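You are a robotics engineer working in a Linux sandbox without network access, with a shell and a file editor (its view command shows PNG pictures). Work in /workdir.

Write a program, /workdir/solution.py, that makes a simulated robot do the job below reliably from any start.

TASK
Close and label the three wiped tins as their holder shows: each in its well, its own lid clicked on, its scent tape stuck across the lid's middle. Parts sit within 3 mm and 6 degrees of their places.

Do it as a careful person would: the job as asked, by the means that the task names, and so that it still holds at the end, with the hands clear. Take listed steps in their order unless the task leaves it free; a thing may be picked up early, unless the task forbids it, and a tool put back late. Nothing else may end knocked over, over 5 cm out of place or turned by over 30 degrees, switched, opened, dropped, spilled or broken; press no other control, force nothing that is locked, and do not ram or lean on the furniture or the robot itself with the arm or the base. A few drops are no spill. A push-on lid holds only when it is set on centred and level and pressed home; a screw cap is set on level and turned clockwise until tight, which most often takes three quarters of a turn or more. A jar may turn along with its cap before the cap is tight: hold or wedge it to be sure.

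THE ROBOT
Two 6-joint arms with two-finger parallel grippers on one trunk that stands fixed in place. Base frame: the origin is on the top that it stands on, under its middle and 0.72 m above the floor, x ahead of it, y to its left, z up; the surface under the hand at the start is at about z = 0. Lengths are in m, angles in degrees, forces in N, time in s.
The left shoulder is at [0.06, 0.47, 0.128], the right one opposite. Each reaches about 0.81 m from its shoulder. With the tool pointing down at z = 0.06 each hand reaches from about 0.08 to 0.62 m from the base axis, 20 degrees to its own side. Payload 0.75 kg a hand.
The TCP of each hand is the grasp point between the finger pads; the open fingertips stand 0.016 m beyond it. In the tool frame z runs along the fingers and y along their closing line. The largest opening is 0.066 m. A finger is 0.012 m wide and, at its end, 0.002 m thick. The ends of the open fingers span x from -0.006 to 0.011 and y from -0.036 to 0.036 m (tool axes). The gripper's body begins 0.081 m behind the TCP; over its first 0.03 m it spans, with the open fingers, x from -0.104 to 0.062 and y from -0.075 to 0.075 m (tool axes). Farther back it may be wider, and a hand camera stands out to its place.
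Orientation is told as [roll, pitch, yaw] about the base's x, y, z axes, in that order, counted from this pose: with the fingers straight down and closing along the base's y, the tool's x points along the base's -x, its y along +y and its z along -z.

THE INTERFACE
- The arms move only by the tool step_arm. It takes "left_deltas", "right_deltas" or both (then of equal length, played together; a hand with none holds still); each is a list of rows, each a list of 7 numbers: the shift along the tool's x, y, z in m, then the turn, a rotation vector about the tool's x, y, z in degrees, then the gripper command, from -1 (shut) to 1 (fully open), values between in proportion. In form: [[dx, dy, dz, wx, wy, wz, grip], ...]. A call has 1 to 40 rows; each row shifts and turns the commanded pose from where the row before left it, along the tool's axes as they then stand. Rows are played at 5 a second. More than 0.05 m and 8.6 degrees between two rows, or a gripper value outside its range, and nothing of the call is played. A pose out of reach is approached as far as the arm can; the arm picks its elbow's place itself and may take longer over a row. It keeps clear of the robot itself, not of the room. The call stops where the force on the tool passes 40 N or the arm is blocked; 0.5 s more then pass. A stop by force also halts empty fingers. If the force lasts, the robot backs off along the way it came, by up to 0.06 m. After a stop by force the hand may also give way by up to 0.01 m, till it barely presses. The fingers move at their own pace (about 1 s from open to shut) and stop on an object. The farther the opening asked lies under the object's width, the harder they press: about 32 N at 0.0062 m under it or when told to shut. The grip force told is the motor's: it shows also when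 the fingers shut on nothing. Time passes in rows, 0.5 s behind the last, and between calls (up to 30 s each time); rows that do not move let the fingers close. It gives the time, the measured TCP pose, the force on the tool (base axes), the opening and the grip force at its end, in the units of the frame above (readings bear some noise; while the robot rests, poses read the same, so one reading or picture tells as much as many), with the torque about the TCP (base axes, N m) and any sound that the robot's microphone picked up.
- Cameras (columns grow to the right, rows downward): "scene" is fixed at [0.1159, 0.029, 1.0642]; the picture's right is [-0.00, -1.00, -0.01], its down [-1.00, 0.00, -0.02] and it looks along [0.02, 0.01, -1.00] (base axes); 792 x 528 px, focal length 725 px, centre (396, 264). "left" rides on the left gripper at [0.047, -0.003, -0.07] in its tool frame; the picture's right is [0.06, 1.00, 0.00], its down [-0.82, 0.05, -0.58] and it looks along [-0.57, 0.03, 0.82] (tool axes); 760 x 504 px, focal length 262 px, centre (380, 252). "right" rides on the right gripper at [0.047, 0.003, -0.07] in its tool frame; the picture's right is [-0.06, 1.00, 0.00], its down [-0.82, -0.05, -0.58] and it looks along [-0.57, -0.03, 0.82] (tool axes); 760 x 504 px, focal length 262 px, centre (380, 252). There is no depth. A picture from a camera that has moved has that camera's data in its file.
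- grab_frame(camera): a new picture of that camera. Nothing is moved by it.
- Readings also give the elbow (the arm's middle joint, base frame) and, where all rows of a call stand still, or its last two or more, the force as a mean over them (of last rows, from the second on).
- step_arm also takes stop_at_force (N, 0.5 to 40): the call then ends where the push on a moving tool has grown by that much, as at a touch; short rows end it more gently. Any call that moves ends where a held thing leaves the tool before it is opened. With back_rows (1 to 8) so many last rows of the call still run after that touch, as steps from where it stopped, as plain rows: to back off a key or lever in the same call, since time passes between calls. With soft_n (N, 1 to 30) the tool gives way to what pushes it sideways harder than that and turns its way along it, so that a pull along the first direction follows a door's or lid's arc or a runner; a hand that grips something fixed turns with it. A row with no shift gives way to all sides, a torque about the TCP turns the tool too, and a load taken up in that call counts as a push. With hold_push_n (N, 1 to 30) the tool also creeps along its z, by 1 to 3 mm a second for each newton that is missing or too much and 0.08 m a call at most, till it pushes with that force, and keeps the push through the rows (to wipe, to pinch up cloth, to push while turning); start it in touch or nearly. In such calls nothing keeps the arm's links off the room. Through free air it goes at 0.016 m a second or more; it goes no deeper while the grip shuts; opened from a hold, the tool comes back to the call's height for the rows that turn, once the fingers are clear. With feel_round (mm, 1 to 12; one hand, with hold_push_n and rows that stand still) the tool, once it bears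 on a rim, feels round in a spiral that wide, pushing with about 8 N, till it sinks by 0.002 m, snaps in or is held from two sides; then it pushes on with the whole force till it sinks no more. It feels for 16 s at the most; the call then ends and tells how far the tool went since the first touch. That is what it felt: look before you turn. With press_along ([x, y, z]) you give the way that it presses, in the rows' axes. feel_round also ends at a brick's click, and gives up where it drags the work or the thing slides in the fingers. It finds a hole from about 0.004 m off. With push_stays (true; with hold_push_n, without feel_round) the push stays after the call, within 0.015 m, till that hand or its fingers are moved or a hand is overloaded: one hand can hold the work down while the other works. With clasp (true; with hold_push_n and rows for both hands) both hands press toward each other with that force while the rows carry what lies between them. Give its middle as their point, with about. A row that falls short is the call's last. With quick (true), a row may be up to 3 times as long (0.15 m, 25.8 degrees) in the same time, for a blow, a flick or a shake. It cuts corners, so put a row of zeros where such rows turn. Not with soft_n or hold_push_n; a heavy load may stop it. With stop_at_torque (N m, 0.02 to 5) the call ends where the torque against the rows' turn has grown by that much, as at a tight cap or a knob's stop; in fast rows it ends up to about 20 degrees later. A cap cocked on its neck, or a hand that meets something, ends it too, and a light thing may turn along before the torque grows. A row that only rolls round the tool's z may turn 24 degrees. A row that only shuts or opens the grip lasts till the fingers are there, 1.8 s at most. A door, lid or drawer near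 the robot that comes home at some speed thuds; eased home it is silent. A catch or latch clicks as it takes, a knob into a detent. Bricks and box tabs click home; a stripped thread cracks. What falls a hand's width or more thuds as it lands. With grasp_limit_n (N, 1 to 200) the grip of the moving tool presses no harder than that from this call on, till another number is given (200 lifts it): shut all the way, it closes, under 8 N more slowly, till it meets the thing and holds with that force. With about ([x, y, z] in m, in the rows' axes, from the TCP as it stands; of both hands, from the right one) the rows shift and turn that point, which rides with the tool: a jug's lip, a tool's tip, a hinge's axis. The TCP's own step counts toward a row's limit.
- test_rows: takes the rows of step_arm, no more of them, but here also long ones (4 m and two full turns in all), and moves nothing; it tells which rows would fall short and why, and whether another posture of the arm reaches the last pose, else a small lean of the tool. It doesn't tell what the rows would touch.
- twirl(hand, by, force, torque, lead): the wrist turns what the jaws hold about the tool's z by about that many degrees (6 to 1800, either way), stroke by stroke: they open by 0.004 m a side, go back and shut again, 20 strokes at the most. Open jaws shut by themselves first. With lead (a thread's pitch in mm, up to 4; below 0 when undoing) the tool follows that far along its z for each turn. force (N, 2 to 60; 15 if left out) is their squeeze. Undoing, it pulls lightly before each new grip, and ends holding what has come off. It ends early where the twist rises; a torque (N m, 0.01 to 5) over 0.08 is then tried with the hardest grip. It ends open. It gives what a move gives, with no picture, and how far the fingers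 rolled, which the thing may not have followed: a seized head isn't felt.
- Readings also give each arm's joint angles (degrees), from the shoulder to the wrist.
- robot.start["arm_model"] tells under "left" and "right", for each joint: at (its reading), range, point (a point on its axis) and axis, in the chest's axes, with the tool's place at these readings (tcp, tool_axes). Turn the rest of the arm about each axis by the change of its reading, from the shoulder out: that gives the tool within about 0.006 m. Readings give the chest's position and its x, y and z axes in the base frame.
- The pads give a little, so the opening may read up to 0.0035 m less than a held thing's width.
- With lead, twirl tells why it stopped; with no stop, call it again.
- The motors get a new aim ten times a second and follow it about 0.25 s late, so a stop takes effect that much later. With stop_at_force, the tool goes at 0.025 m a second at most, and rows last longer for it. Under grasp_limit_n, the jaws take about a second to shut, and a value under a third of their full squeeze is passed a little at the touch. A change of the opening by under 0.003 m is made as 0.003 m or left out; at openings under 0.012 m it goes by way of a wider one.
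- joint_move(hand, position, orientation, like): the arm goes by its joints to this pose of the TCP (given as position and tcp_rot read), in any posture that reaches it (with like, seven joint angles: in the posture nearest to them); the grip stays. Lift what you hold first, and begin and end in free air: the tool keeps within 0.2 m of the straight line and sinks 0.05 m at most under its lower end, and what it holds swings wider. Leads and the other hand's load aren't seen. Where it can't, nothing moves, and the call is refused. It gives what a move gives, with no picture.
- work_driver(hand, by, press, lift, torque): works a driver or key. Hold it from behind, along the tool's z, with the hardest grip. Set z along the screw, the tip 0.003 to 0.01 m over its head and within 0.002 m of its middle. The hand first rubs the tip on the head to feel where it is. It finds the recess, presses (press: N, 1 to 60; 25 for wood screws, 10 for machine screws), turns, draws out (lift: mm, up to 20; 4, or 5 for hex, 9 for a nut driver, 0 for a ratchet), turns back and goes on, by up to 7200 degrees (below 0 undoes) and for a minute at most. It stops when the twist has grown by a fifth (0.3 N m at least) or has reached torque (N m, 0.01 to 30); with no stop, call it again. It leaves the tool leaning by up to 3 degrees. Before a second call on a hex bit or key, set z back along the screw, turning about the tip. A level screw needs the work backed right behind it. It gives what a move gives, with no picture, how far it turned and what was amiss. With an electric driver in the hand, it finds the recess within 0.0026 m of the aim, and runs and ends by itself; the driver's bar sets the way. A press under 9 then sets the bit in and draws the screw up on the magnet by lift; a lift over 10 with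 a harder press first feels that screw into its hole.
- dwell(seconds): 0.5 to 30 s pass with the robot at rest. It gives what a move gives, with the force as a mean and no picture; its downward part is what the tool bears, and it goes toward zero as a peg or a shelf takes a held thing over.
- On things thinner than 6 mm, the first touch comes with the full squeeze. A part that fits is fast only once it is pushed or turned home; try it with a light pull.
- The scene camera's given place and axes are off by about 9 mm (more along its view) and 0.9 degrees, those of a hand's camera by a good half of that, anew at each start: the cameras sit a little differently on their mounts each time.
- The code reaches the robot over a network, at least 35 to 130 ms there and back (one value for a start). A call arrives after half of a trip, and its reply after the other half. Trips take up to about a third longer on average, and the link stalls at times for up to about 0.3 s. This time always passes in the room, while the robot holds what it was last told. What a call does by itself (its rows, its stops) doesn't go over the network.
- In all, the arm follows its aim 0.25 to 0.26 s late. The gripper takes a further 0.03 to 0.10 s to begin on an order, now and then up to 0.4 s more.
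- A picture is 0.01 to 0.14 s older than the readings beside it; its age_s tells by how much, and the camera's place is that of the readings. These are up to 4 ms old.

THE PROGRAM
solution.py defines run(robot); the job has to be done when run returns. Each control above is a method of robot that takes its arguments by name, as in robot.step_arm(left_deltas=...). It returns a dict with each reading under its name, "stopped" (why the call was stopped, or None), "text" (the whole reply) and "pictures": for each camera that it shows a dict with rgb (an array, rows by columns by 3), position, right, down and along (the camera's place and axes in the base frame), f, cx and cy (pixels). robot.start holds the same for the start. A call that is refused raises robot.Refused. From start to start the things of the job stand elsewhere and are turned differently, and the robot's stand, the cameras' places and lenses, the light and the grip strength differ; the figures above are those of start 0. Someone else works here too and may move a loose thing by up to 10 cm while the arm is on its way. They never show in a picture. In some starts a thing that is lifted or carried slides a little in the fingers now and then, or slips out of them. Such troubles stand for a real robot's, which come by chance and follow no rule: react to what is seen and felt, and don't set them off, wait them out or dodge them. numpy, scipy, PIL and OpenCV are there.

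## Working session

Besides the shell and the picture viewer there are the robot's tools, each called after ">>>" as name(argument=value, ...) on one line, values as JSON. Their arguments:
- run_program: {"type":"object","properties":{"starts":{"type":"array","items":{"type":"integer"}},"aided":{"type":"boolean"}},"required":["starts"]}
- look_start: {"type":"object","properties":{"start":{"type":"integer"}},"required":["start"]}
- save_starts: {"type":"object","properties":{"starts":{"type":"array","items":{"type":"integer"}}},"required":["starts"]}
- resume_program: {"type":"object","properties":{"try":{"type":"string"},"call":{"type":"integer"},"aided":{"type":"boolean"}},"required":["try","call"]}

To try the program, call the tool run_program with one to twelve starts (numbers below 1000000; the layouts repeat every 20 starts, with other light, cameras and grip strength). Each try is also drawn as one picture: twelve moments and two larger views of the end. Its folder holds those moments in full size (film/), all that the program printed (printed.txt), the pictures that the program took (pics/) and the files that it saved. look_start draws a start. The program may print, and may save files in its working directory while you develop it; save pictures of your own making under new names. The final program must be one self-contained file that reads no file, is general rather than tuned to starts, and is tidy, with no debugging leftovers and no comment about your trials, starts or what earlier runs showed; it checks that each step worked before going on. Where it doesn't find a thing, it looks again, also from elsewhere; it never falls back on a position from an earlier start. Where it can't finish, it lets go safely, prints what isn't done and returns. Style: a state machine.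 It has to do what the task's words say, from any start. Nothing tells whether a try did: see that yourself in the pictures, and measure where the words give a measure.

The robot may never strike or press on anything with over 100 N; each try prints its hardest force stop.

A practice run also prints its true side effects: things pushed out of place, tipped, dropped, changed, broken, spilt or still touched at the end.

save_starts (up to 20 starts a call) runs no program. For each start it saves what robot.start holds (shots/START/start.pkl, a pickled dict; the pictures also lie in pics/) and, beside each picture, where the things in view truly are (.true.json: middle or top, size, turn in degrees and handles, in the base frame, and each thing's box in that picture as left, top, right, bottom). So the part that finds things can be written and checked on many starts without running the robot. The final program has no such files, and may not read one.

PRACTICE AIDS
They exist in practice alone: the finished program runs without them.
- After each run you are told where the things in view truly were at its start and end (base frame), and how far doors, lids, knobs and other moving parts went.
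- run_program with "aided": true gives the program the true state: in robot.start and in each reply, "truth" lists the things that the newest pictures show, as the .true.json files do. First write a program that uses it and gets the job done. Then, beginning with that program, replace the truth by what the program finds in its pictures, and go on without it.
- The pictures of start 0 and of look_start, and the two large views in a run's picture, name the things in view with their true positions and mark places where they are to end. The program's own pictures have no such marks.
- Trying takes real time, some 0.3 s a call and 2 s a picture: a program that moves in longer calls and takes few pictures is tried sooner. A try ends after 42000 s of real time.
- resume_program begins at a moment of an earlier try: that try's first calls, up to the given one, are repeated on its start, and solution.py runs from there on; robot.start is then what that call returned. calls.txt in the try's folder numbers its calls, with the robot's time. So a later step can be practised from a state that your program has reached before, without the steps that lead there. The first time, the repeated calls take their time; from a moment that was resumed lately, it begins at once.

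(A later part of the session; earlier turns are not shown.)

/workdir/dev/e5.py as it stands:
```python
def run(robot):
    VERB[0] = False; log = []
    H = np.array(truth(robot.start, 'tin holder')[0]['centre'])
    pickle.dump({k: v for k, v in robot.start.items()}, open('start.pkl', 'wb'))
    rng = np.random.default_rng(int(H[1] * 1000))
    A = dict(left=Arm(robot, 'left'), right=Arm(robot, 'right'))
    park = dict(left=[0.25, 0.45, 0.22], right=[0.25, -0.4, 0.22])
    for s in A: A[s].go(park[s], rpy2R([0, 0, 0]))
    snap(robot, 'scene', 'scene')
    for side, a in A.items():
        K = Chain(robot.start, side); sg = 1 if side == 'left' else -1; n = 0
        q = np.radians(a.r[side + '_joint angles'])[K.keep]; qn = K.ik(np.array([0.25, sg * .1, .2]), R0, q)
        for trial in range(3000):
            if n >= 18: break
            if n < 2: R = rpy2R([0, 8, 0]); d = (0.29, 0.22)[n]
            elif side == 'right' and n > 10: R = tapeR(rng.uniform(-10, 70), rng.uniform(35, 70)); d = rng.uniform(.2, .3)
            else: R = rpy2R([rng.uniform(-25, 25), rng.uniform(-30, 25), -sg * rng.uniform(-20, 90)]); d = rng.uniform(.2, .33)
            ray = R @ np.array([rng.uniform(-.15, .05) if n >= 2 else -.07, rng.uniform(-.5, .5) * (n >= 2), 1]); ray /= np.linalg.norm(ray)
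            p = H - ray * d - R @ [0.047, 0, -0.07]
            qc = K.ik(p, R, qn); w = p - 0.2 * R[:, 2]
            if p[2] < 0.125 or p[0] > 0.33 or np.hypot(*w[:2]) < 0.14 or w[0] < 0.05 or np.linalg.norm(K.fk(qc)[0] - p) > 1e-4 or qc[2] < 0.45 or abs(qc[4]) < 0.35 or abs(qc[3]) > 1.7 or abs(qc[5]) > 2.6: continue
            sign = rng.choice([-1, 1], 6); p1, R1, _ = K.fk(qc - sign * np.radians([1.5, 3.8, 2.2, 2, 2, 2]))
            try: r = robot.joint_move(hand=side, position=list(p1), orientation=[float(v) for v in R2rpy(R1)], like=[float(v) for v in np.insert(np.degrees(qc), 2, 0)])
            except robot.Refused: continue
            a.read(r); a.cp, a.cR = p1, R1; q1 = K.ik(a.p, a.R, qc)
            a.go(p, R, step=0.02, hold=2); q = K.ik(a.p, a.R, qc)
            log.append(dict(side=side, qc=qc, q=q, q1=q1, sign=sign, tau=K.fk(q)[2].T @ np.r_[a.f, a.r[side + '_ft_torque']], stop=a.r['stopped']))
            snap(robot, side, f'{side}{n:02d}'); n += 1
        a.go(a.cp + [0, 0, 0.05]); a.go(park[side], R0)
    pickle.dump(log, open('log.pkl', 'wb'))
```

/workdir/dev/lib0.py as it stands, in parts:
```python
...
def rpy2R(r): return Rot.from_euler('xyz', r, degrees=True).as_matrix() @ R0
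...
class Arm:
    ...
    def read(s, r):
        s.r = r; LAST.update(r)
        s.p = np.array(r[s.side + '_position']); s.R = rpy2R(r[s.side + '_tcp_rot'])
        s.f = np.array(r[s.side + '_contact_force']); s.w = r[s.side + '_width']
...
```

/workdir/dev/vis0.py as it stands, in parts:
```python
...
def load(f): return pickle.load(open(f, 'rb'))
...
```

>>> run_program(starts=[1,17,20], aided=true)

```text
start 1: the program ran to its end; ended at 76 s after 61 calls; force stops 0; side effects: none; picture: runs/008_start1/film.png
truly, at the start (base frame, m): tin holder middle [0.256, 0.071, 0.011], turned -82.0 degrees; wiped tin middle [0.329, 0.396, 0.023], turned -95.0 degrees; scent tape middle [0.244, -0.202, 0.07], turned 8.0 degrees; wiped tin middle [0.323, 0.32, 0.023], turned -95.0 degrees; scent tape middle [0.236, -0.107, 0.07], turned 1.0 degrees; wiped tin middle [0.335, 0.472, 0.023], turned -95.0 degrees; scent tape middle [0.24, -0.154, 0.07], turned 6.0 degrees; push lid middle [0.243, 0.326, 0.01], turned -95.0 degrees; push lid middle [0.255, 0.478, 0.01], turned -95.0 degrees; push lid middle [0.249, 0.402, 0.01], turned -95.0 degrees; tape block middle [0.267, -0.152, 0.035], turned -85.0 degrees; paper tissue middle [0.415, -0.087, 0.0], its own corners [[0.343, -0.074, 0.0], [0.397, -0.158, 0.0], [0.487, -0.101, 0.0], [0.433, -0.017, 0.0]], 100% lying open; crumpled tissue middle [0.355, 0.224, 0.009], its own corners [[0.328, 0.26, 0.006], [0.334, 0.197, 0.0], [0.382, 0.194, 0.0], [0.376, 0.249, 0.001]], 61% lying open; scale light button middle [0.462, 0.033, 0.024], slid to -0.0 (shut 0.0, open 0.001); scale tare button middle [0.46, 0.05, 0.024], slid to -0.0 (shut 0.0, open 0.001); rag middle [0.5, -0.025, 0.009],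 its own corners [[0.454, 0.008, 0.005], [0.473, -0.056, 0.001], [0.539, -0.059, 0.005], [0.538, 0.007, 0.006]], 56% lying open
truly, at the end (base frame, m): tin holder middle [0.256, 0.071, 0.011], turned -82.0 degrees; wiped tin middle [0.329, 0.396, 0.023], turned -95.0 degrees; scent tape middle [0.244, -0.202, 0.07], turned 8.0 degrees; wiped tin middle [0.323, 0.32, 0.023], turned -95.0 degrees; scent tape middle [0.236, -0.107, 0.07], turned 1.0 degrees; wiped tin middle [0.335, 0.472, 0.023], turned -95.0 degrees; scent tape middle [0.24, -0.154, 0.07], turned 6.0 degrees; push lid middle [0.243, 0.326, 0.01], turned -95.0 degrees; push lid middle [0.255, 0.478, 0.01], turned -95.0 degrees; push lid middle [0.249, 0.402, 0.01], turned -95.0 degrees; enamel tray middle [0.289, 0.399, 0.005], turned -95.0 degrees; fresh tissue middle [0.329, -0.4, 0.001], its own corners [[0.28, -0.345, 0.001], [0.27, -0.444, 0.0], [0.373, -0.455, 0.0], [0.382, -0.356, 0.0]], 100% lying open; spoon middle [0.34, -0.285, 0.009], turned 6.0 degrees; probe thermometer middle [0.501, 0.43, 0.009], turned 22.0 degrees; tin lid middle [0.495, -0.4, 0.049], turned -50.0 degrees; tape block middle [0.267, -0.152, 0.035], turned -85.0 degrees
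truly, parts that move: scale light button slides from 0 (shut) to 1 (open) mm: -0 at the start, -0 to -0 on the way, -0 at the end; scale tare button slides from 0 (shut) to 1 (open) mm: -0 at the start, -0 to -0 on the way, -0 at the end; scale power button slides from 0 (shut) to 1 (open) mm: -0 at the start, -0 to -0 on the way, -0 at the end; lighter button slides from 0 (shut) to 4 (open) mm: -0 at the start, -0 to -0 on the way, -0 at the end

start 17: the program ran to its end; ended at 75 s after 61 calls; force stops 0; side effects: none; picture: runs/008_start17/film.png
truly, at the start (base frame, m): tin holder middle [0.214, 0.137, 0.011], turned -92.0 degrees; wiped tin middle [0.295, 0.44, 0.023], turned -89.0 degrees; scent tape middle [0.17, -0.129, 0.07], turned -2.0 degrees; wiped tin middle [0.296, 0.364, 0.023], turned -89.0 degrees; scent tape middle [0.179, -0.033, 0.07], turned -9.0 degrees; wiped tin middle [0.293, 0.516, 0.023], turned -89.0 degrees; scent tape middle [0.174, -0.081, 0.07], turned -4.0 degrees; push lid middle [0.216, 0.363, 0.01], turned -89.0 degrees; push lid middle [0.213, 0.514, 0.01], turned -89.0 degrees; push lid middle [0.215, 0.439, 0.01], turned -89.0 degrees; tape block middle [0.202, -0.083, 0.035], turned -95.0 degrees; paper tissue middle [0.365, -0.037, 0.0], its own corners [[0.293, -0.023, 0.0], [0.347, -0.108, 0.0], [0.437, -0.051, 0.0], [0.383, 0.034, 0.0]], 100% lying open; scale light button middle [0.412, 0.083, 0.024], slid to -0.0 (shut 0.0, open 0.001); scale tare button middle [0.41, 0.1, 0.024], slid to -0.0 (shut 0.0, open 0.001); scale power button middle [0.407, 0.117, 0.024], slid to -0.0 (shut 0.0, open 0.001); rag middle [0.45, 0.025, 0.009], its own corners [[0.404, 0.058, 0.005], [0.423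, -0.006, 0.001], [0.489, -0.009, 0.005], [0.488, 0.057, 0.006]], 56% lying open
truly, at the end (base frame, m): tin holder middle [0.214, 0.137, 0.011], turned -92.0 degrees; wiped tin middle [0.295, 0.44, 0.023], turned -89.0 degrees; scent tape middle [0.17, -0.129, 0.07], turned -2.0 degrees; wiped tin middle [0.296, 0.364, 0.023], turned -89.0 degrees; scent tape middle [0.179, -0.033, 0.07], turned -9.0 degrees; wiped tin middle [0.293, 0.516, 0.023], turned -89.0 degrees; scent tape middle [0.174, -0.081, 0.07], turned -4.0 degrees; push lid middle [0.216, 0.363, 0.01], turned -89.0 degrees; push lid middle [0.213, 0.514, 0.01], turned -89.0 degrees; push lid middle [0.215, 0.439, 0.01], turned -89.0 degrees; enamel tray middle [0.255, 0.439, 0.005], turned -89.0 degrees; fresh tissue middle [0.279, -0.35, 0.001], its own corners [[0.231, -0.295, 0.001], [0.22, -0.394, 0.0], [0.323, -0.405, 0.0], [0.332, -0.305, 0.0]], 100% lying open; probe thermometer middle [0.451, 0.48, 0.009], turned 22.0 degrees; tin lid middle [0.445, -0.35, 0.049], turned -50.0 degrees; tin lid middle [0.404, 0.396, 0.006], turned -90.0 degrees; crumpled tissue middle [0.305, 0.274, 0.009], its own corners [[0.278, 0.31, 0.006], [0.284, 0.247, 0.0], [0.332, 0.244, 0.0], [0.326, 0.299, 0.001]], 61% lying open
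truly, parts that move: scale light button slides from 0 (shut) to 1 (open) mm: -0 at the start, -0 to -0 on the way, -0 at the end; scale tare button slides from 0 (shut) to 1 (open) mm: -0 at the start, -0 to -0 on the way, -0 at the end; scale power button slides from 0 (shut) to 1 (open) mm: -0 at the start, -0 to -0 on the way, -0 at the end; lighter button slides from 0 (shut) to 4 (open) mm: -0 at the start, -0 to -0 on the way, -0 at the end

start 20: the program ran to its end; ended at 76 s after 61 calls; force stops 0; side effects: none; picture: runs/008_start20/film.png
truly, at the start (base frame, m): tin holder middle [0.263, 0.105, 0.011], turned -88.0 degrees; wiped tin middle [0.339, 0.393, 0.023], turned -86.0 degrees; scent tape middle [0.253, -0.18, 0.07], turned 5.0 degrees; wiped tin middle [0.344, 0.317, 0.023], turned -86.0 degrees; scent tape middle [0.249, -0.084, 0.07], turned -2.0 degrees; wiped tin middle [0.334, 0.469, 0.023], turned -86.0 degrees; scent tape middle [0.251, -0.132, 0.07], turned 3.0 degrees; push lid middle [0.264, 0.312, 0.01], turned -86.0 degrees; push lid middle [0.254, 0.464, 0.01], turned -86.0 degrees; push lid middle [0.259, 0.388, 0.01], turned -86.0 degrees; tape block middle [0.278, -0.131, 0.035], turned -88.0 degrees; crumpled tissue middle [0.355, 0.224, 0.009], its own corners [[0.328, 0.26, 0.006], [0.334, 0.197, 0.0], [0.382, 0.194, 0.0], [0.376, 0.249, 0.001]], 61% lying open; lighter middle [0.444, 0.268, 0.006], turned -60.0 degrees; wooden stick middle [0.536, 0.228, 0.046], turned -148.0 degrees; lighter button middle [0.467, 0.24, 0.006], slid to -0.0 (shut 0.0, open 0.004); paper tissue middle [0.415, -0.087, 0.0], its own corners [[0.343, -0.074, 0.0], [0.397, -0.158, 0.0], [0.487, -0.101, 0.0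], [0.433, -0.017, 0.0]], 100% lying open
truly, at the end (base frame, m): tin holder middle [0.263, 0.105, 0.011], turned -88.0 degrees; wiped tin middle [0.339, 0.393, 0.023], turned -86.0 degrees; scent tape middle [0.253, -0.18, 0.07], turned 5.0 degrees; wiped tin middle [0.344, 0.317, 0.023], turned -86.0 degrees; scent tape middle [0.249, -0.084, 0.07], turned -2.0 degrees; wiped tin middle [0.334, 0.469, 0.023], turned -86.0 degrees; scent tape middle [0.251, -0.132, 0.07], turned 3.0 degrees; push lid middle [0.264, 0.312, 0.01], turned -86.0 degrees; push lid middle [0.254, 0.464, 0.01], turned -86.0 degrees; push lid middle [0.259, 0.388, 0.01], turned -86.0 degrees; enamel tray middle [0.299, 0.39, 0.005], turned -86.0 degrees; fresh tissue middle [0.329, -0.4, 0.001], its own corners [[0.28, -0.345, 0.001], [0.27, -0.444, 0.0], [0.373, -0.455, 0.0], [0.382, -0.356, 0.0]], 100% lying open; spoon middle [0.34, -0.285, 0.009], turned 6.0 degrees; probe thermometer middle [0.501, 0.43, 0.009], turned 22.0 degrees; tin lid middle [0.495, -0.4, 0.049], turned -50.0 degrees; tin lid middle [0.455, 0.346, 0.006], turned -90.0 degrees
truly, parts that move: lighter button slides from 0 (shut) to 4 (open) mm: -0 at the start, -0 to -0 on the way, -0 at the end; scale light button slides from 0 (shut) to 1 (open) mm: -0 at the start, -0 to -0 on the way, -0 at the end; scale tare button slides from 0 (shut) to 1 (open) mm: -0 at the start, -0 to -0 on the way, -0 at the end; thermometer power button slides from 0 (shut) to 1 (open) mm: -0 at the start, -0 to -0 on the way, -0 at the end; scale power button slides from 0 (shut) to 1 (open) mm: -0 at the start, -0 to -0 on the way, -0 at the end
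```

```bash
cd /workdir; ls runs/008_start1 | tr '\n' ' '; python3 -c "
import pickle,numpy as np
np.set_printoptions(linewidth=200,suppress=True,formatter={'float':'{:5.2f}'.format})
for s in (1,17,20):
  L=pickle.load(open(f'runs/008_start{s}/log.pkl','rb'))
  for l in L[:6]: print(s,l['side'],np.round(np.degrees(l['qc'])).astype(int),l['sign'],np.degrees(l['qc']-l['q']),l['stop'])
"; tail -3 runs/008_start1/calls.txt
```

```text
calls.txt film film.png left00.pkl left01.pkl left02.pkl left03.pkl left04.pkl left05.pkl left06.pkl left07.pkl left08.pkl left09.pkl left10.pkl left11.pkl left12.pkl left13.pkl left14.pkl left15.pkl left16.pkl left17.pkl log.pkl pics printed.txt scene.pkl solution.py start.pkl 1 left [ 55  28  51   7 106  56] [-1  1  1  1 -1  1] [-0.17  0.16 -0.56  0.08  0.30  0.20] None
1 left [55 26 67  7 91 55] [-1 -1  1  1 -1 -1] [-0.22 -2.46  0.05  0.22 -0.20 -0.02] None
1 left [ 75 -10 116 -10  47  12] [-1  1  1 -1  1  1] [-0.18 -0.18  0.11 -0.26  0.03 -0.07] None
1 left [ 54  41  37  16 109  -7] [ 1 -1  1 -1 -1  1] [ 0.29 -2.62 -0.25 -0.09  0.01  0.32] None
1 left [ 70  -6 118 -31  55  65] [ 1  1 -1 -1 -1  1] [ 0.27 -0.02 -0.88 -0.43 -0.08  0.43] None
1 left [ 75  -5 115 -21  52  92] [ 1 -1 -1  1  1  1] [ 0.14 -1.58 -1.10 -0.11  0.20  0.31] None
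17 left [54 10 78  7 96 55] [-1 -1  1 -1 -1  1] [-0.01 -2.14 -0.09 -0.23 -0.19  0.35] None
17 left [55 10 91  7 83 54] [-1 -1 -1  1 -1 -1] [-0.24 -2.24 -0.65  0.39 -0.49 -0.52] None
17 left [ 45  16  71  21 100 -25] [ 1 -1 -1 -1 -1  1] [ 0.18 -2.39 -0.59  0.05 -0.45  0.25] None
17 left [ 59 -19 120  13  52  16] [-1 -1  1 -1  1  1] [-0.19 -1.64  0.20 -0.06  0.01  0.22] None
17 left [ 70  -7 103  -4  59  63] [-1 -1 -1 -1  1 -1] [-0.17 -1.80 -0.99 -0.11 -0.14 -0.39] None
17 left [ 63  30  62  -2 106  78] [-1  1  1 -1 -1 -1] [ 0.04 -0.39  0.41 -0.24 -0.28 -0.17] None
20 left [ 52  22  61   6 102  53] [ 1  1  1 -1  1  1] [ 0.07  0.10 -0.62 -0.06  0.62 -0.08] None
20 left [52 21 75  6 88 52] [-1 -1  1  1 -1  1] [ 0.01 -2.01 -0.42  0.09 -0.11  0.50] None
20 left [ 62  -6  99 -11  77  23] [ 1 -1 -1  1  1 -1] [ 0.14 -1.42 -1.01  0.38  0.01 -0.23] None
20 left [ 72  25  55   1 102   5] [ 1 -1 -1 -1 -1 -1] [ 0.33 -2.93  0.03 -0.02 -0.43  0.02] None
20 left [ 76  26  58 -14  99  53] [-1  1  1  1  1  1] [-0.22 -0.31 -0.33  0.18  0.31  0.09] None
20 left [ 70   6  95 -10  70  21] [ 1 -1  1  1  1  1] [ 0.11 -2.05  0.27  0.03 -0.10  0.25] None
59 63.1 s step_arm
60 75.3 s step_arm
61 76.2 s step_arm
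```

```bash
cd /workdir; python3 - <<'EOF'
s=open('dev/e5.py').read()
s=s.replace("for side, a in A.items():","for side, a in list(A.items())[1:]:").replace("R = rpy2R([0, 8, 0]); d","R = rpy2R([25, 8, 0]); d").replace("n > 10","n > 7").replace("n >= 18","n >= 20")
open('dev/e5.py','w').write(s)
EOF
cat dev/lib0.py dev/e5.py > solution.py
mkdir -p src; cat > src/p1_geom.py <<'EOF'
"""Close and label three tins as their holder shows.

The left hand seats each tin and clicks its lid on, the right hand brings the tape, and the left hand rubs it down.
The arms' readings are some millimetres and degrees off, so every fine move is made from a hand camera's picture:
edge models of the things are fitted to it, and a Kalman filter learns the arms' errors along with the things' places.
"""
import itertools

import cv2
import numpy as np
from scipy.spatial.transform import Rotation

UP = np.array([0.0, 0.0, 1.0])
DOWNWARD = np.diag([-1.0, 1.0, -1.0])      # tool axes with the fingers straight down
TIP = np.array([0.0032, 0.0, 0.016])       # middle of the fingertips, from the TCP
OPEN = 0.066

HOLDER_TOP, HOLDER_HALF = 0.022, (0.125, 0.05)
WELL_X, WELL_Y, WELL_RADIUS, WELL_FLOOR = (-0.08, 0.0, 0.08), 0.0127, 0.0293, 0.012
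LEGEND_X, LEGEND_Y = 0.1228, (-0.0477, -0.0233)
DOT_X, DOT_Y = -0.0277, -0.0355            # a legend's colour dot, from its well's x
TRAY_FLOOR = 0.004
TIN_HEIGHT, TIN_RADIUS, RIM_RADII = 0.038, 0.028, (0.0263, 0.0272)
LID_HEIGHT, LID_RADIUS, BEAD_RADII = 0.012, 0.029, (0.0228, 0.025)
BLOCK_TOP, BLOCK_HALF = 0.0703, (0.075, 0.03)
TAPE_LENGTH, TAPE_WIDTH = 0.048, 0.018


# ---------------------------------------------------------------- geometry

def turn(vector):
    return Rotation.from_rotvec(vector).as_matrix()


def about(axis, degrees):
    return Rotation.from_euler(axis, degrees, degrees=True).as_matrix()


def rotvec(matrix):
    return Rotation.from_matrix(matrix).as_rotvec()


def skew(v):
    return np.array([[0, -v[2], v[1]], [v[2], 0, -v[0]], [-v[1], v[0], 0]])


def norm(v):
    return float(np.linalg.norm(v))


def orthonormal(columns):
    u, _, vt = np.linalg.svd(np.array(columns, float).T)
    return u @ vt


class Pose:
    """A position and axes. A twist is a shift and a rotation vector about the position, both in the outer frame."""

    def __init__(self, p=(0, 0, 0), R=np.eye(3)):
        self.p, self.R = np.array(p, float), np.array(R, float)

    def __matmul__(self, other):
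        return Pose(self.p + self.R @ other.p, self.R @ other.R)

    def __call__(self, points):
        return np.asarray(points, float) @ self.R.T + self.p

    def inverse(self):
        return Pose(-self.R.T @ self.p, self.R.T)

    def shifted(self, shift):
        return Pose(self.p + shift, self.R)

    def twisted(self, twist):
        return Pose(self.p + twist[:3], turn(twist[3:]) @ self.R)

    def twist_to(self, other):
        return np.r_[other.p - self.p, rotvec(other.R @ self.R.T)]

    @property
    def yaw(self):
        return float(np.degrees(np.arctan2(self.R[1, 0], self.R[0, 0])))

    @property
    def tilt(self):
        return float(np.degrees(np.arccos(np.clip(self.R[2, 2], -1, 1))))


def flat(x, y, z, yaw=0.0):
    return Pose((x, y, z), about("z", yaw))


class Chain:
    """An arm's kinematics, from its six joints to the TCP."""

    def __init__(self, model, chest):
        self.used = [i for i, axis in enumerate(model["axis"]) if np.any(axis)]
        axes = np.array(model["axis"])[self.used]
        self.axes = axes / np.linalg.norm(axes, axis=1, keepdims=True)
        self.points = np.array(model["point"])[self.used] + chest
        self.rest = np.radians(model["at"])[self.used]
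        self.limits = np.radians(model["range"])[self.used].T
        self.tool = Pose(np.array(model["tcp"]) + chest, orthonormal(model["tool_axes"]))

    def forward(self, q):
        """The TCP's pose, its Jacobian, and the joints' places."""
        link, axes, points = Pose(), [], []
        for axis, point, R in zip(self.axes, self.points, turn(self.axes * (q - self.rest)[:, None])):
            axes.append(link.R @ axis)
            points.append(link(point))
            link = link @ Pose(point - R @ point, R)
        tcp, axes, points = link @ self.tool, np.array(axes), np.array(points)
        return tcp, np.vstack([np.cross(axes, tcp.p - points).T, axes.T]), points

    def inverse(self, goal, q):
        """The joints nearest to q for that pose of the TCP, and the error left."""
        for _ in range(40):
            tcp, J, _ = self.forward(q)
            error = tcp.twist_to(goal)
            if norm(error) < 1e-6:
                break
            step = np.linalg.solve(J.T @ J + 1e-5 * np.eye(6), J.T @ error)
            q = q + step / max(1.0, np.abs(step).max() / 0.3)
        return q, norm(error)


EOF
cat > src/p2_vision.py <<'EOF'
# ---------------------------------------------------------------- edge models

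class Edges:
    """Points on a thing's edges with their tangents; sign is +1 where the left side is the brighter, 0 if unknown."""

    def __init__(self, points, tangents, sign=0):
        self.points, self.tangents = points, tangents
        self.sign = np.zeros(len(points)) + sign

    def __add__(self, other):
        return Edges(np.vstack([self.points, other.points]), np.vstack([self.tangents, other.tangents]),
                     np.r_[self.sign, other.sign])

    def __getitem__(self, keep):
        return Edges(self.points[keep], self.tangents[keep], self.sign[keep])

    def placed(self, pose):
        return Edges(pose(self.points), self.tangents @ pose.R.T, self.sign)


def line(a, b, count, sign=0):
    a, b = np.array(a, float), np.array(b, float)
    share = (np.arange(count)[:, None] + 0.5) / count
    return Edges(a + (b - a) * share, np.tile((b - a) / norm(b - a), (count, 1)), sign)


def circle(radius, count, centre=(0, 0, 0)):
    angle = np.arange(count) * 2 * np.pi / count
    cos, sin = np.cos(angle), np.sin(angle)
    return Edges(np.c_[cos, sin, 0 * cos] * radius + centre, np.c_[-sin, cos, 0 * cos])


def rectangle(x0, x1, y0, y1, along, across, sign):
    return (line((x0, y0, 0), (x1, y0, 0), along, sign) + line((x1, y0, 0), (x1, y1, 0), across, sign)
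            + line((x1, y1, 0), (x0, y1, 0), along, sign) + line((x0, y1, 0), (x0, y0, 0), across, sign))


def holder_edges():
    x, y = HOLDER_HALF
    edges = rectangle(-LEGEND_X, LEGEND_X, *LEGEND_Y, 60, 14, 1) + line((x, y, 0), (-x, y, 0), 60)
    edges += line((x, -0.02, 0), (x, y, 0), 24) + line((-x, y, 0), (-x, -0.02, 0), 24)
    for well in WELL_X:
        edges += circle(WELL_RADIUS, 56, (well, WELL_Y, 0))
    return edges


def finger_corners(side, width):
    """A finger's two tip corners in the tool frame, and the ways its outer and inner edges run back from them."""
    y = side * (width / 2 + 0.0001)
    return (np.array([0.0084, y, 0.016]), np.array([-0.002, y, 0.016]),
            np.array([0.178, side * 0.517, -1]), np.array([-0.353, side * 0.097, -1]))


def finger_edges(side, width):
    a, b, outer, inner = finger_corners(side, width)
    return (line(a + outer * 0.028, a + outer * 0.002, 30, side) + line(a + (b - a) * 0.12, b + (a - b) * 0.12, 14, side)
            + line(b + inner * 0.002, b + inner * 0.045, 30, side))


HOLDER_EDGES = holder_edges()
TIN_EDGES = circle(RIM_RADII[0], 90) + circle(RIM_RADII[1], 90)
LID_EDGES = circle(BEAD_RADII[0], 90) + circle(BEAD_RADII[1], 90)
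TAPE_EDGES = rectangle(-TAPE_LENGTH / 2, TAPE_LENGTH / 2, -TAPE_WIDTH / 2, TAPE_WIDTH / 2, 32, 16, 1)


# ---------------------------------------------------------------- pictures

class Fit:
    """A fitted pose, the information matrix of its twist, and how many of the edge points in view agree with it."""

    def __init__(self, pose, information, agreeing, visible):
        self.pose, self.information, self.agreeing, self.visible = pose, information, agreeing, visible
        self.quality = agreeing / max(visible, 1)


def sample(image, pixels, interpolation=cv2.INTER_LINEAR):
    pixels = np.clip(pixels, -99, 9999).astype(np.float32)
    return cv2.remap(image, pixels[..., 0], pixels[..., 1], interpolation)


class View:
    """A picture, its camera's pose, and a mask of the pixels that are free of the robot and of things in front."""

    def __init__(self, picture):
        self.rgb = np.ascontiguousarray(picture["rgb"], np.uint8)
        self.image = cv2.GaussianBlur(np.sqrt(self.rgb.astype(np.float32) + 4), (0, 0), 0.7)
        self.camera = Pose(picture["position"], orthonormal([picture[k] for k in ("right", "down", "along")]))
        self.focal, self.centre = picture["f"], np.array([picture["cx"], picture["cy"]]) - 0.5
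        self.free = np.pad(np.ones(np.subtract(self.rgb.shape[:2], 8), np.uint8), 4)

    def project(self, points):
        local = (np.asarray(points) - self.camera.p) @ self.camera.R
        return local[..., :2] / np.maximum(local[..., 2:], 1e-3) * self.focal + self.centre

    def hide(self, points, margin=3):
        hull = cv2.convexHull(np.clip(self.project(points), -9999, 9999).astype(np.int32))
        cv2.fillConvexPoly(self.free, hull, 0)
        cv2.polylines(self.free, [hull], True, 0, 2 * margin + 1)

    def sees(self, points):
        return sample(self.free, self.project(points)[None], cv2.INTER_NEAREST)[0] > 0

    def plan(self, pose, half_x, half_y, step):
        """The picture as it falls on the pose's xy plane (columns along x, rows along y), and where that is valid."""
        x, y = (np.arange(-round(half / step), round(half / step) + 1) * step for half in (half_x, half_y))
        pixels = self.project(pose(np.stack(np.broadcast_arrays(x[None], y[:, None], 0.0), -1)))
        magnified = self.focal * step / norm(pose.p - self.camera.p)
        rgb = cv2.GaussianBlur(self.rgb, (0, 0), 0.4 * magnified) if magnified > 1.5 else self.rgb
        return sample(rgb, pixels).astype(np.float32), sample(self.free, pixels, cv2.INTER_NEAREST)

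    def find_edges(self, edges, reach):
        """For each edge point the best step in the picture across it: pixel, normal, whether found, whether in view."""
        pixels = self.project(edges.points)
        along = self.project(edges.points + edges.tangents * 1e-4) - pixels
        along /= np.linalg.norm(along, axis=1, keepdims=True) + 1e-12
        normal = np.c_[along[:, 1], -along[:, 0]]
        offsets = np.arange(-reach - 1, reach + 1.01, 0.5)
        across = pixels[:, None] + normal[:, None] * offsets[None, :, None]
        profile = sum(sample(self.image, across + k * along[:, None], cv2.INTER_CUBIC) for k in (-1, 0, 1)) / 3
        slope, offsets = profile[:, 2:] - profile[:, :-2], offsets[1:-1]
        strength = np.linalg.norm(slope, axis=2) * (edges.sign[:, None] * slope.sum(2) >= 0)
        peaks = (strength[:, 1:-1] >= strength[:, :-2]) & (strength[:, 1:-1] > strength[:, 2:])
        score = peaks * strength[:, 1:-1] * np.exp(-0.5 * (offsets[1:-1] / reach) ** 2)
        best, each = score.argmax(1) + 1, np.arange(len(pixels))
        before, top, after = (strength[each, best + k] for k in (-1, 0, 1))
        offset = offsets[best] + 0.25 * (before - after) / np.minimum(before - 2 * top + after, -1e-6)
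        visible = self.sees(edges.points)
        return pixels + normal * offset[:, None], normal, visible & (score.max(1) > 0.12), visible

    def fit(self, edges, pose, sigma, reaches, prior=None):
        """Move the pose until the edges lie on the picture's; sigma is how far each twist part may leave the prior."""
        prior, stiffness = prior or pose, np.diag(1 / np.square(sigma))
        for reach in reaches:
            target, normal, found, visible = self.find_edges(edges.placed(pose), reach)
            if found.sum() < 12:
                return Fit(pose, np.zeros((6, 6)), 0, visible.sum())
            target, normal, local_points = target[found], normal[found], edges.points[found]
            for round_ in range(4):
                points = pose(local_points)
                error = ((self.project(points) - target) * normal).sum(1)
                local = (points - self.camera.p) @ self.camera.R
                gradient = np.c_[normal, -(normal * local[:, :2]).sum(1) / local[:, 2]] * self.focal / local[:, 2:]
                gradient = gradient @ self.camera.R.T
                J = np.c_[gradient, np.cross(points - pose.p, gradient)]
                scale = max(reach / (2 + 1.5 * round_), 0.5)
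                weight = 1 / (scale ** 2 + error ** 2) / 8      # neighbouring points err alike
                information = J.T @ (J * weight[:, None])
                pull = J.T @ (weight * error) + stiffness @ prior.twist_to(pose)
                pose = pose.twisted(-np.linalg.solve(information + stiffness, pull))
        return Fit(pose, information, float(np.exp(-(error / 0.8) ** 2).sum()), visible.sum())


def spread(shift, height, tilt, yaw):
    return np.array([shift, shift, height, np.radians(tilt), np.radians(tilt), np.radians(yaw)])


def correlate(image, valid, template):
    """Normalised correlation of a template with the valid part of an image, for each place of the template's middle."""
    def total(a, b):
        return cv2.filter2D(a, -1, b, borderType=cv2.BORDER_CONSTANT)

    valid, ones = valid.astype(np.float32), np.ones(template.shape[:2], np.float32)
    count = np.maximum(total(valid, ones), 1)
    product = image_power = template_power = 0
    for a, b in zip(cv2.split(image), cv2.split(template)):
        a = (a - a.mean()) * valid
        sum_a, sum_b = total(a, ones), total(valid, b)
        product += total(a, b) - sum_a * sum_b / count
        image_power += total(a * a, ones) - sum_a ** 2 / count
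        template_power += total(valid, b * b) - sum_b ** 2 / count
    return product / np.sqrt(np.maximum(image_power, 1e-2) * np.maximum(template_power, 1e-2)) * (count / ones.size) ** 0.3


def peaks_of(score, count, apart):
    """The best local maxima of a score map: value, and column and row from the map's middle."""
    rows, columns = np.nonzero(score >= cv2.dilate(score, np.ones((2 * apart + 1, 2 * apart + 1))))
    order = np.argsort(-score[rows, columns])[:count]
    middle = (np.array(score.shape[::-1]) - 1) / 2
    return [(float(score[rows[i], columns[i]]), np.array([columns[i], rows[i]]) - middle) for i in order]


def shade_and_warmth(rgb):
    """Two channels that tell the things apart under any light: log brightness, and red against blue."""
    log = np.log(rgb + 12)
    return np.dstack([log.mean(2), log[..., 0] - log[..., 2]]).astype(np.float32)


def paint(half_x, half_y, step, ground, patches):
    """A plan view in shade and warmth: a ground, and patches given as a test on x and y with their colour."""
    x, y = np.meshgrid(*(np.arange(-round(half / step), round(half / step) + 1) * step for half in (half_x, half_y)))
    rgb = np.zeros(x.shape + (3,), np.float32) + ground
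    for inside, colour in patches:
        rgb[inside(x, y)] = colour
    return shade_and_warmth(rgb)


WOOD, DARK_WOOD, WELL_SHADE, PAPER, LINER = (175, 120, 70), (95, 65, 50), (70, 50, 40), (195, 185, 180), (105, 108, 108)


def holder_template(step):
    return paint(HOLDER_HALF[0] + 0.012, HOLDER_HALF[1] + 0.012, step, WOOD, [
        (lambda x, y: (abs(x) < HOLDER_HALF[0]) & (abs(y) < HOLDER_HALF[1]), DARK_WOOD),
        (lambda x, y: np.min([np.hypot(x - well, y - WELL_Y) for well in WELL_X], 0) < WELL_RADIUS, WELL_SHADE),
        (lambda x, y: (abs(x) < LEGEND_X) & (y > LEGEND_Y[0]) & (y < LEGEND_Y[1]), PAPER)])


def search_plan(view, template, guess, reach, yaws, step, count=1):
    """Poses near the guess at which the template best matches the picture's plan view, best first, with their scores."""
    template = cv2.GaussianBlur(template, (0, 0), 1.0)
    half_y, half_x = np.array(template.shape[:2]) * step / 2
    found = []
    for yaw in yaws:
        frame = guess @ flat(0, 0, 0, yaw)
        rgb, valid = view.plan(frame, half_x + reach, half_y + reach, step)
        score = correlate(cv2.GaussianBlur(shade_and_warmth(rgb), (0, 0), 1.0), cv2.erode(valid, np.ones((3, 3))), template)
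        rows, columns = np.array(template.shape[:2]) // 2
        for value, place in peaks_of(score[rows:-rows, columns:-columns], count, 4):
            found.append((value, frame @ Pose((*place * step, 0))))
    return sorted(found, key=lambda item: -item[0])[:count]


EOF
```

```text
(no output)
```

>>> run_program(starts=[1,20], aided=true)

```text
start 1: the program ran to its end; ended at 74 s after 65 calls; force stops 0; side effects: none; picture: runs/009_start1/film.png
truly, at the start (base frame, m): tin holder middle [0.256, 0.071, 0.011], turned -82.0 degrees; wiped tin middle [0.329, 0.396, 0.023], turned -95.0 degrees; scent tape middle [0.244, -0.202, 0.07], turned 8.0 degrees; wiped tin middle [0.323, 0.32, 0.023], turned -95.0 degrees; scent tape middle [0.236, -0.107, 0.07], turned 1.0 degrees; wiped tin middle [0.335, 0.472, 0.023], turned -95.0 degrees; scent tape middle [0.24, -0.154, 0.07], turned 6.0 degrees; push lid middle [0.243, 0.326, 0.01], turned -95.0 degrees; push lid middle [0.255, 0.478, 0.01], turned -95.0 degrees; push lid middle [0.249, 0.402, 0.01], turned -95.0 degrees; tape block middle [0.267, -0.152, 0.035], turned -85.0 degrees; paper tissue middle [0.415, -0.087, 0.0], its own corners [[0.343, -0.074, 0.0], [0.397, -0.158, 0.0], [0.487, -0.101, 0.0], [0.433, -0.017, 0.0]], 100% lying open; crumpled tissue middle [0.355, 0.224, 0.009], its own corners [[0.328, 0.26, 0.006], [0.334, 0.197, 0.0], [0.382, 0.194, 0.0], [0.376, 0.249, 0.001]], 61% lying open; scale light button middle [0.462, 0.033, 0.024], slid to -0.0 (shut 0.0, open 0.001); scale tare button middle [0.46, 0.05, 0.024], slid to -0.0 (shut 0.0, open 0.001); rag middle [0.5, -0.025, 0.009], its own corners [[0.454, 0.008, 0.005], [0.473, -0.056, 0.001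], [0.539, -0.059, 0.005], [0.538, 0.007, 0.006]], 56% lying open
truly, at the end (base frame, m): tin holder middle [0.256, 0.071, 0.011], turned -82.0 degrees; wiped tin middle [0.329, 0.396, 0.023], turned -95.0 degrees; scent tape middle [0.244, -0.204, 0.07], turned 8.0 degrees; wiped tin middle [0.323, 0.32, 0.023], turned -95.0 degrees; scent tape middle [0.235, -0.108, 0.07], turned 1.0 degrees; wiped tin middle [0.335, 0.472, 0.023], turned -95.0 degrees; scent tape middle [0.24, -0.156, 0.07], turned 6.0 degrees; push lid middle [0.243, 0.326, 0.01], turned -95.0 degrees; push lid middle [0.255, 0.478, 0.01], turned -95.0 degrees; push lid middle [0.249, 0.402, 0.01], turned -95.0 degrees; enamel tray middle [0.289, 0.399, 0.005], turned -95.0 degrees; fresh tissue middle [0.329, -0.4, 0.001], its own corners [[0.28, -0.345, 0.001], [0.27, -0.444, 0.0], [0.373, -0.455, 0.0], [0.382, -0.356, 0.0]], 100% lying open; spoon middle [0.34, -0.285, 0.009], turned 6.0 degrees; probe thermometer middle [0.501, 0.43, 0.009], turned 22.0 degrees; tin lid middle [0.495, -0.4, 0.049], turned -50.0 degrees; tape block middle [0.267, -0.154, 0.035], turned -85.0 degrees
truly, parts that move: scale light button slides from 0 (shut) to 1 (open) mm: -0 at the start, -0 to -0 on the way, -0 at the end; scale tare button slides from 0 (shut) to 1 (open) mm: -0 at the start, -0 to -0 on the way, -0 at the end; scale power button slides from 0 (shut) to 1 (open) mm: -0 at the start, -0 to -0 on the way, -0 at the end; thermometer power button slides from 0 (shut) to 1 (open) mm: -0 at the start, -0 to -0 on the way, -0 at the end; thermometer hold button slides from 0 (shut) to 1 (open) mm: -0 at the start, -0 to -0 on the way, -0 at the end

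start 20: the program ran to its end; ended at 70 s after 65 calls; force stops 0; side effects: none; picture: runs/009_start20/film.png
truly, at the start (base frame, m): tin holder middle [0.263, 0.105, 0.011], turned -88.0 degrees; wiped tin middle [0.339, 0.393, 0.023], turned -86.0 degrees; scent tape middle [0.253, -0.18, 0.07], turned 5.0 degrees; wiped tin middle [0.344, 0.317, 0.023], turned -86.0 degrees; scent tape middle [0.249, -0.084, 0.07], turned -2.0 degrees; wiped tin middle [0.334, 0.469, 0.023], turned -86.0 degrees; scent tape middle [0.251, -0.132, 0.07], turned 3.0 degrees; push lid middle [0.264, 0.312, 0.01], turned -86.0 degrees; push lid middle [0.254, 0.464, 0.01], turned -86.0 degrees; push lid middle [0.259, 0.388, 0.01], turned -86.0 degrees; tape block middle [0.278, -0.131, 0.035], turned -88.0 degrees; crumpled tissue middle [0.355, 0.224, 0.009], its own corners [[0.328, 0.26, 0.006], [0.334, 0.197, 0.0], [0.382, 0.194, 0.0], [0.376, 0.249, 0.001]], 61% lying open; lighter middle [0.444, 0.268, 0.006], turned -60.0 degrees; wooden stick middle [0.536, 0.228, 0.046], turned -148.0 degrees; lighter button middle [0.467, 0.24, 0.006], slid to -0.0 (shut 0.0, open 0.004); paper tissue middle [0.415, -0.087, 0.0], its own corners [[0.343, -0.074, 0.0], [0.397, -0.158, 0.0], [0.487, -0.101, 0.0], [0.433, -0.017, 0.0]], 100% lying open
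truly, at the end (base frame, m): tin holder middle [0.263, 0.105, 0.011], turned -88.0 degrees; wiped tin middle [0.339, 0.393, 0.023], turned -86.0 degrees; scent tape middle [0.253, -0.18, 0.07], turned 5.0 degrees; wiped tin middle [0.344, 0.317, 0.023], turned -86.0 degrees; scent tape middle [0.249, -0.084, 0.07], turned -2.0 degrees; wiped tin middle [0.334, 0.469, 0.023], turned -86.0 degrees; scent tape middle [0.251, -0.132, 0.07], turned 3.0 degrees; push lid middle [0.264, 0.312, 0.01], turned -86.0 degrees; push lid middle [0.254, 0.464, 0.01], turned -86.0 degrees; push lid middle [0.259, 0.388, 0.01], turned -86.0 degrees; fresh tissue middle [0.329, -0.4, 0.001], its own corners [[0.28, -0.345, 0.001], [0.27, -0.444, 0.0], [0.373, -0.455, 0.0], [0.382, -0.356, 0.0]], 100% lying open; enamel tray middle [0.299, 0.39, 0.005], turned -86.0 degrees; spoon middle [0.34, -0.285, 0.009], turned 6.0 degrees; thermometer power button middle [0.431, 0.402, 0.018], slid to -0.0 (shut 0.0, open 0.001); tin lid middle [0.495, -0.4, 0.049], turned -50.0 degrees; probe thermometer middle [0.501, 0.43, 0.009], turned 22.0 degrees
truly, parts that move: lighter button slides from 0 (shut) to 4 (open) mm: -0 at the start, -0 to -0 on the way, -0 at the end; scale light button slides from 0 (shut) to 1 (open) mm: -0 at the start, -0 to -0 on the way, -0 at the end; scale tare button slides from 0 (shut) to 1 (open) mm: -0 at the start, -0 to -0 on the way, -0 at the end; thermometer power button slides from 0 (shut) to 1 (open) mm: -0 at the start, -0 to -0 on the way, -0 at the end; scale power button slides from 0 (shut) to 1 (open) mm: -0 at the start, -0 to -0 on the way, -0 at the end; thermometer hold button slides from 0 (shut) to 1 (open) mm: -0 at the start, -0 to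 -0 on the way, -0 at the end
```

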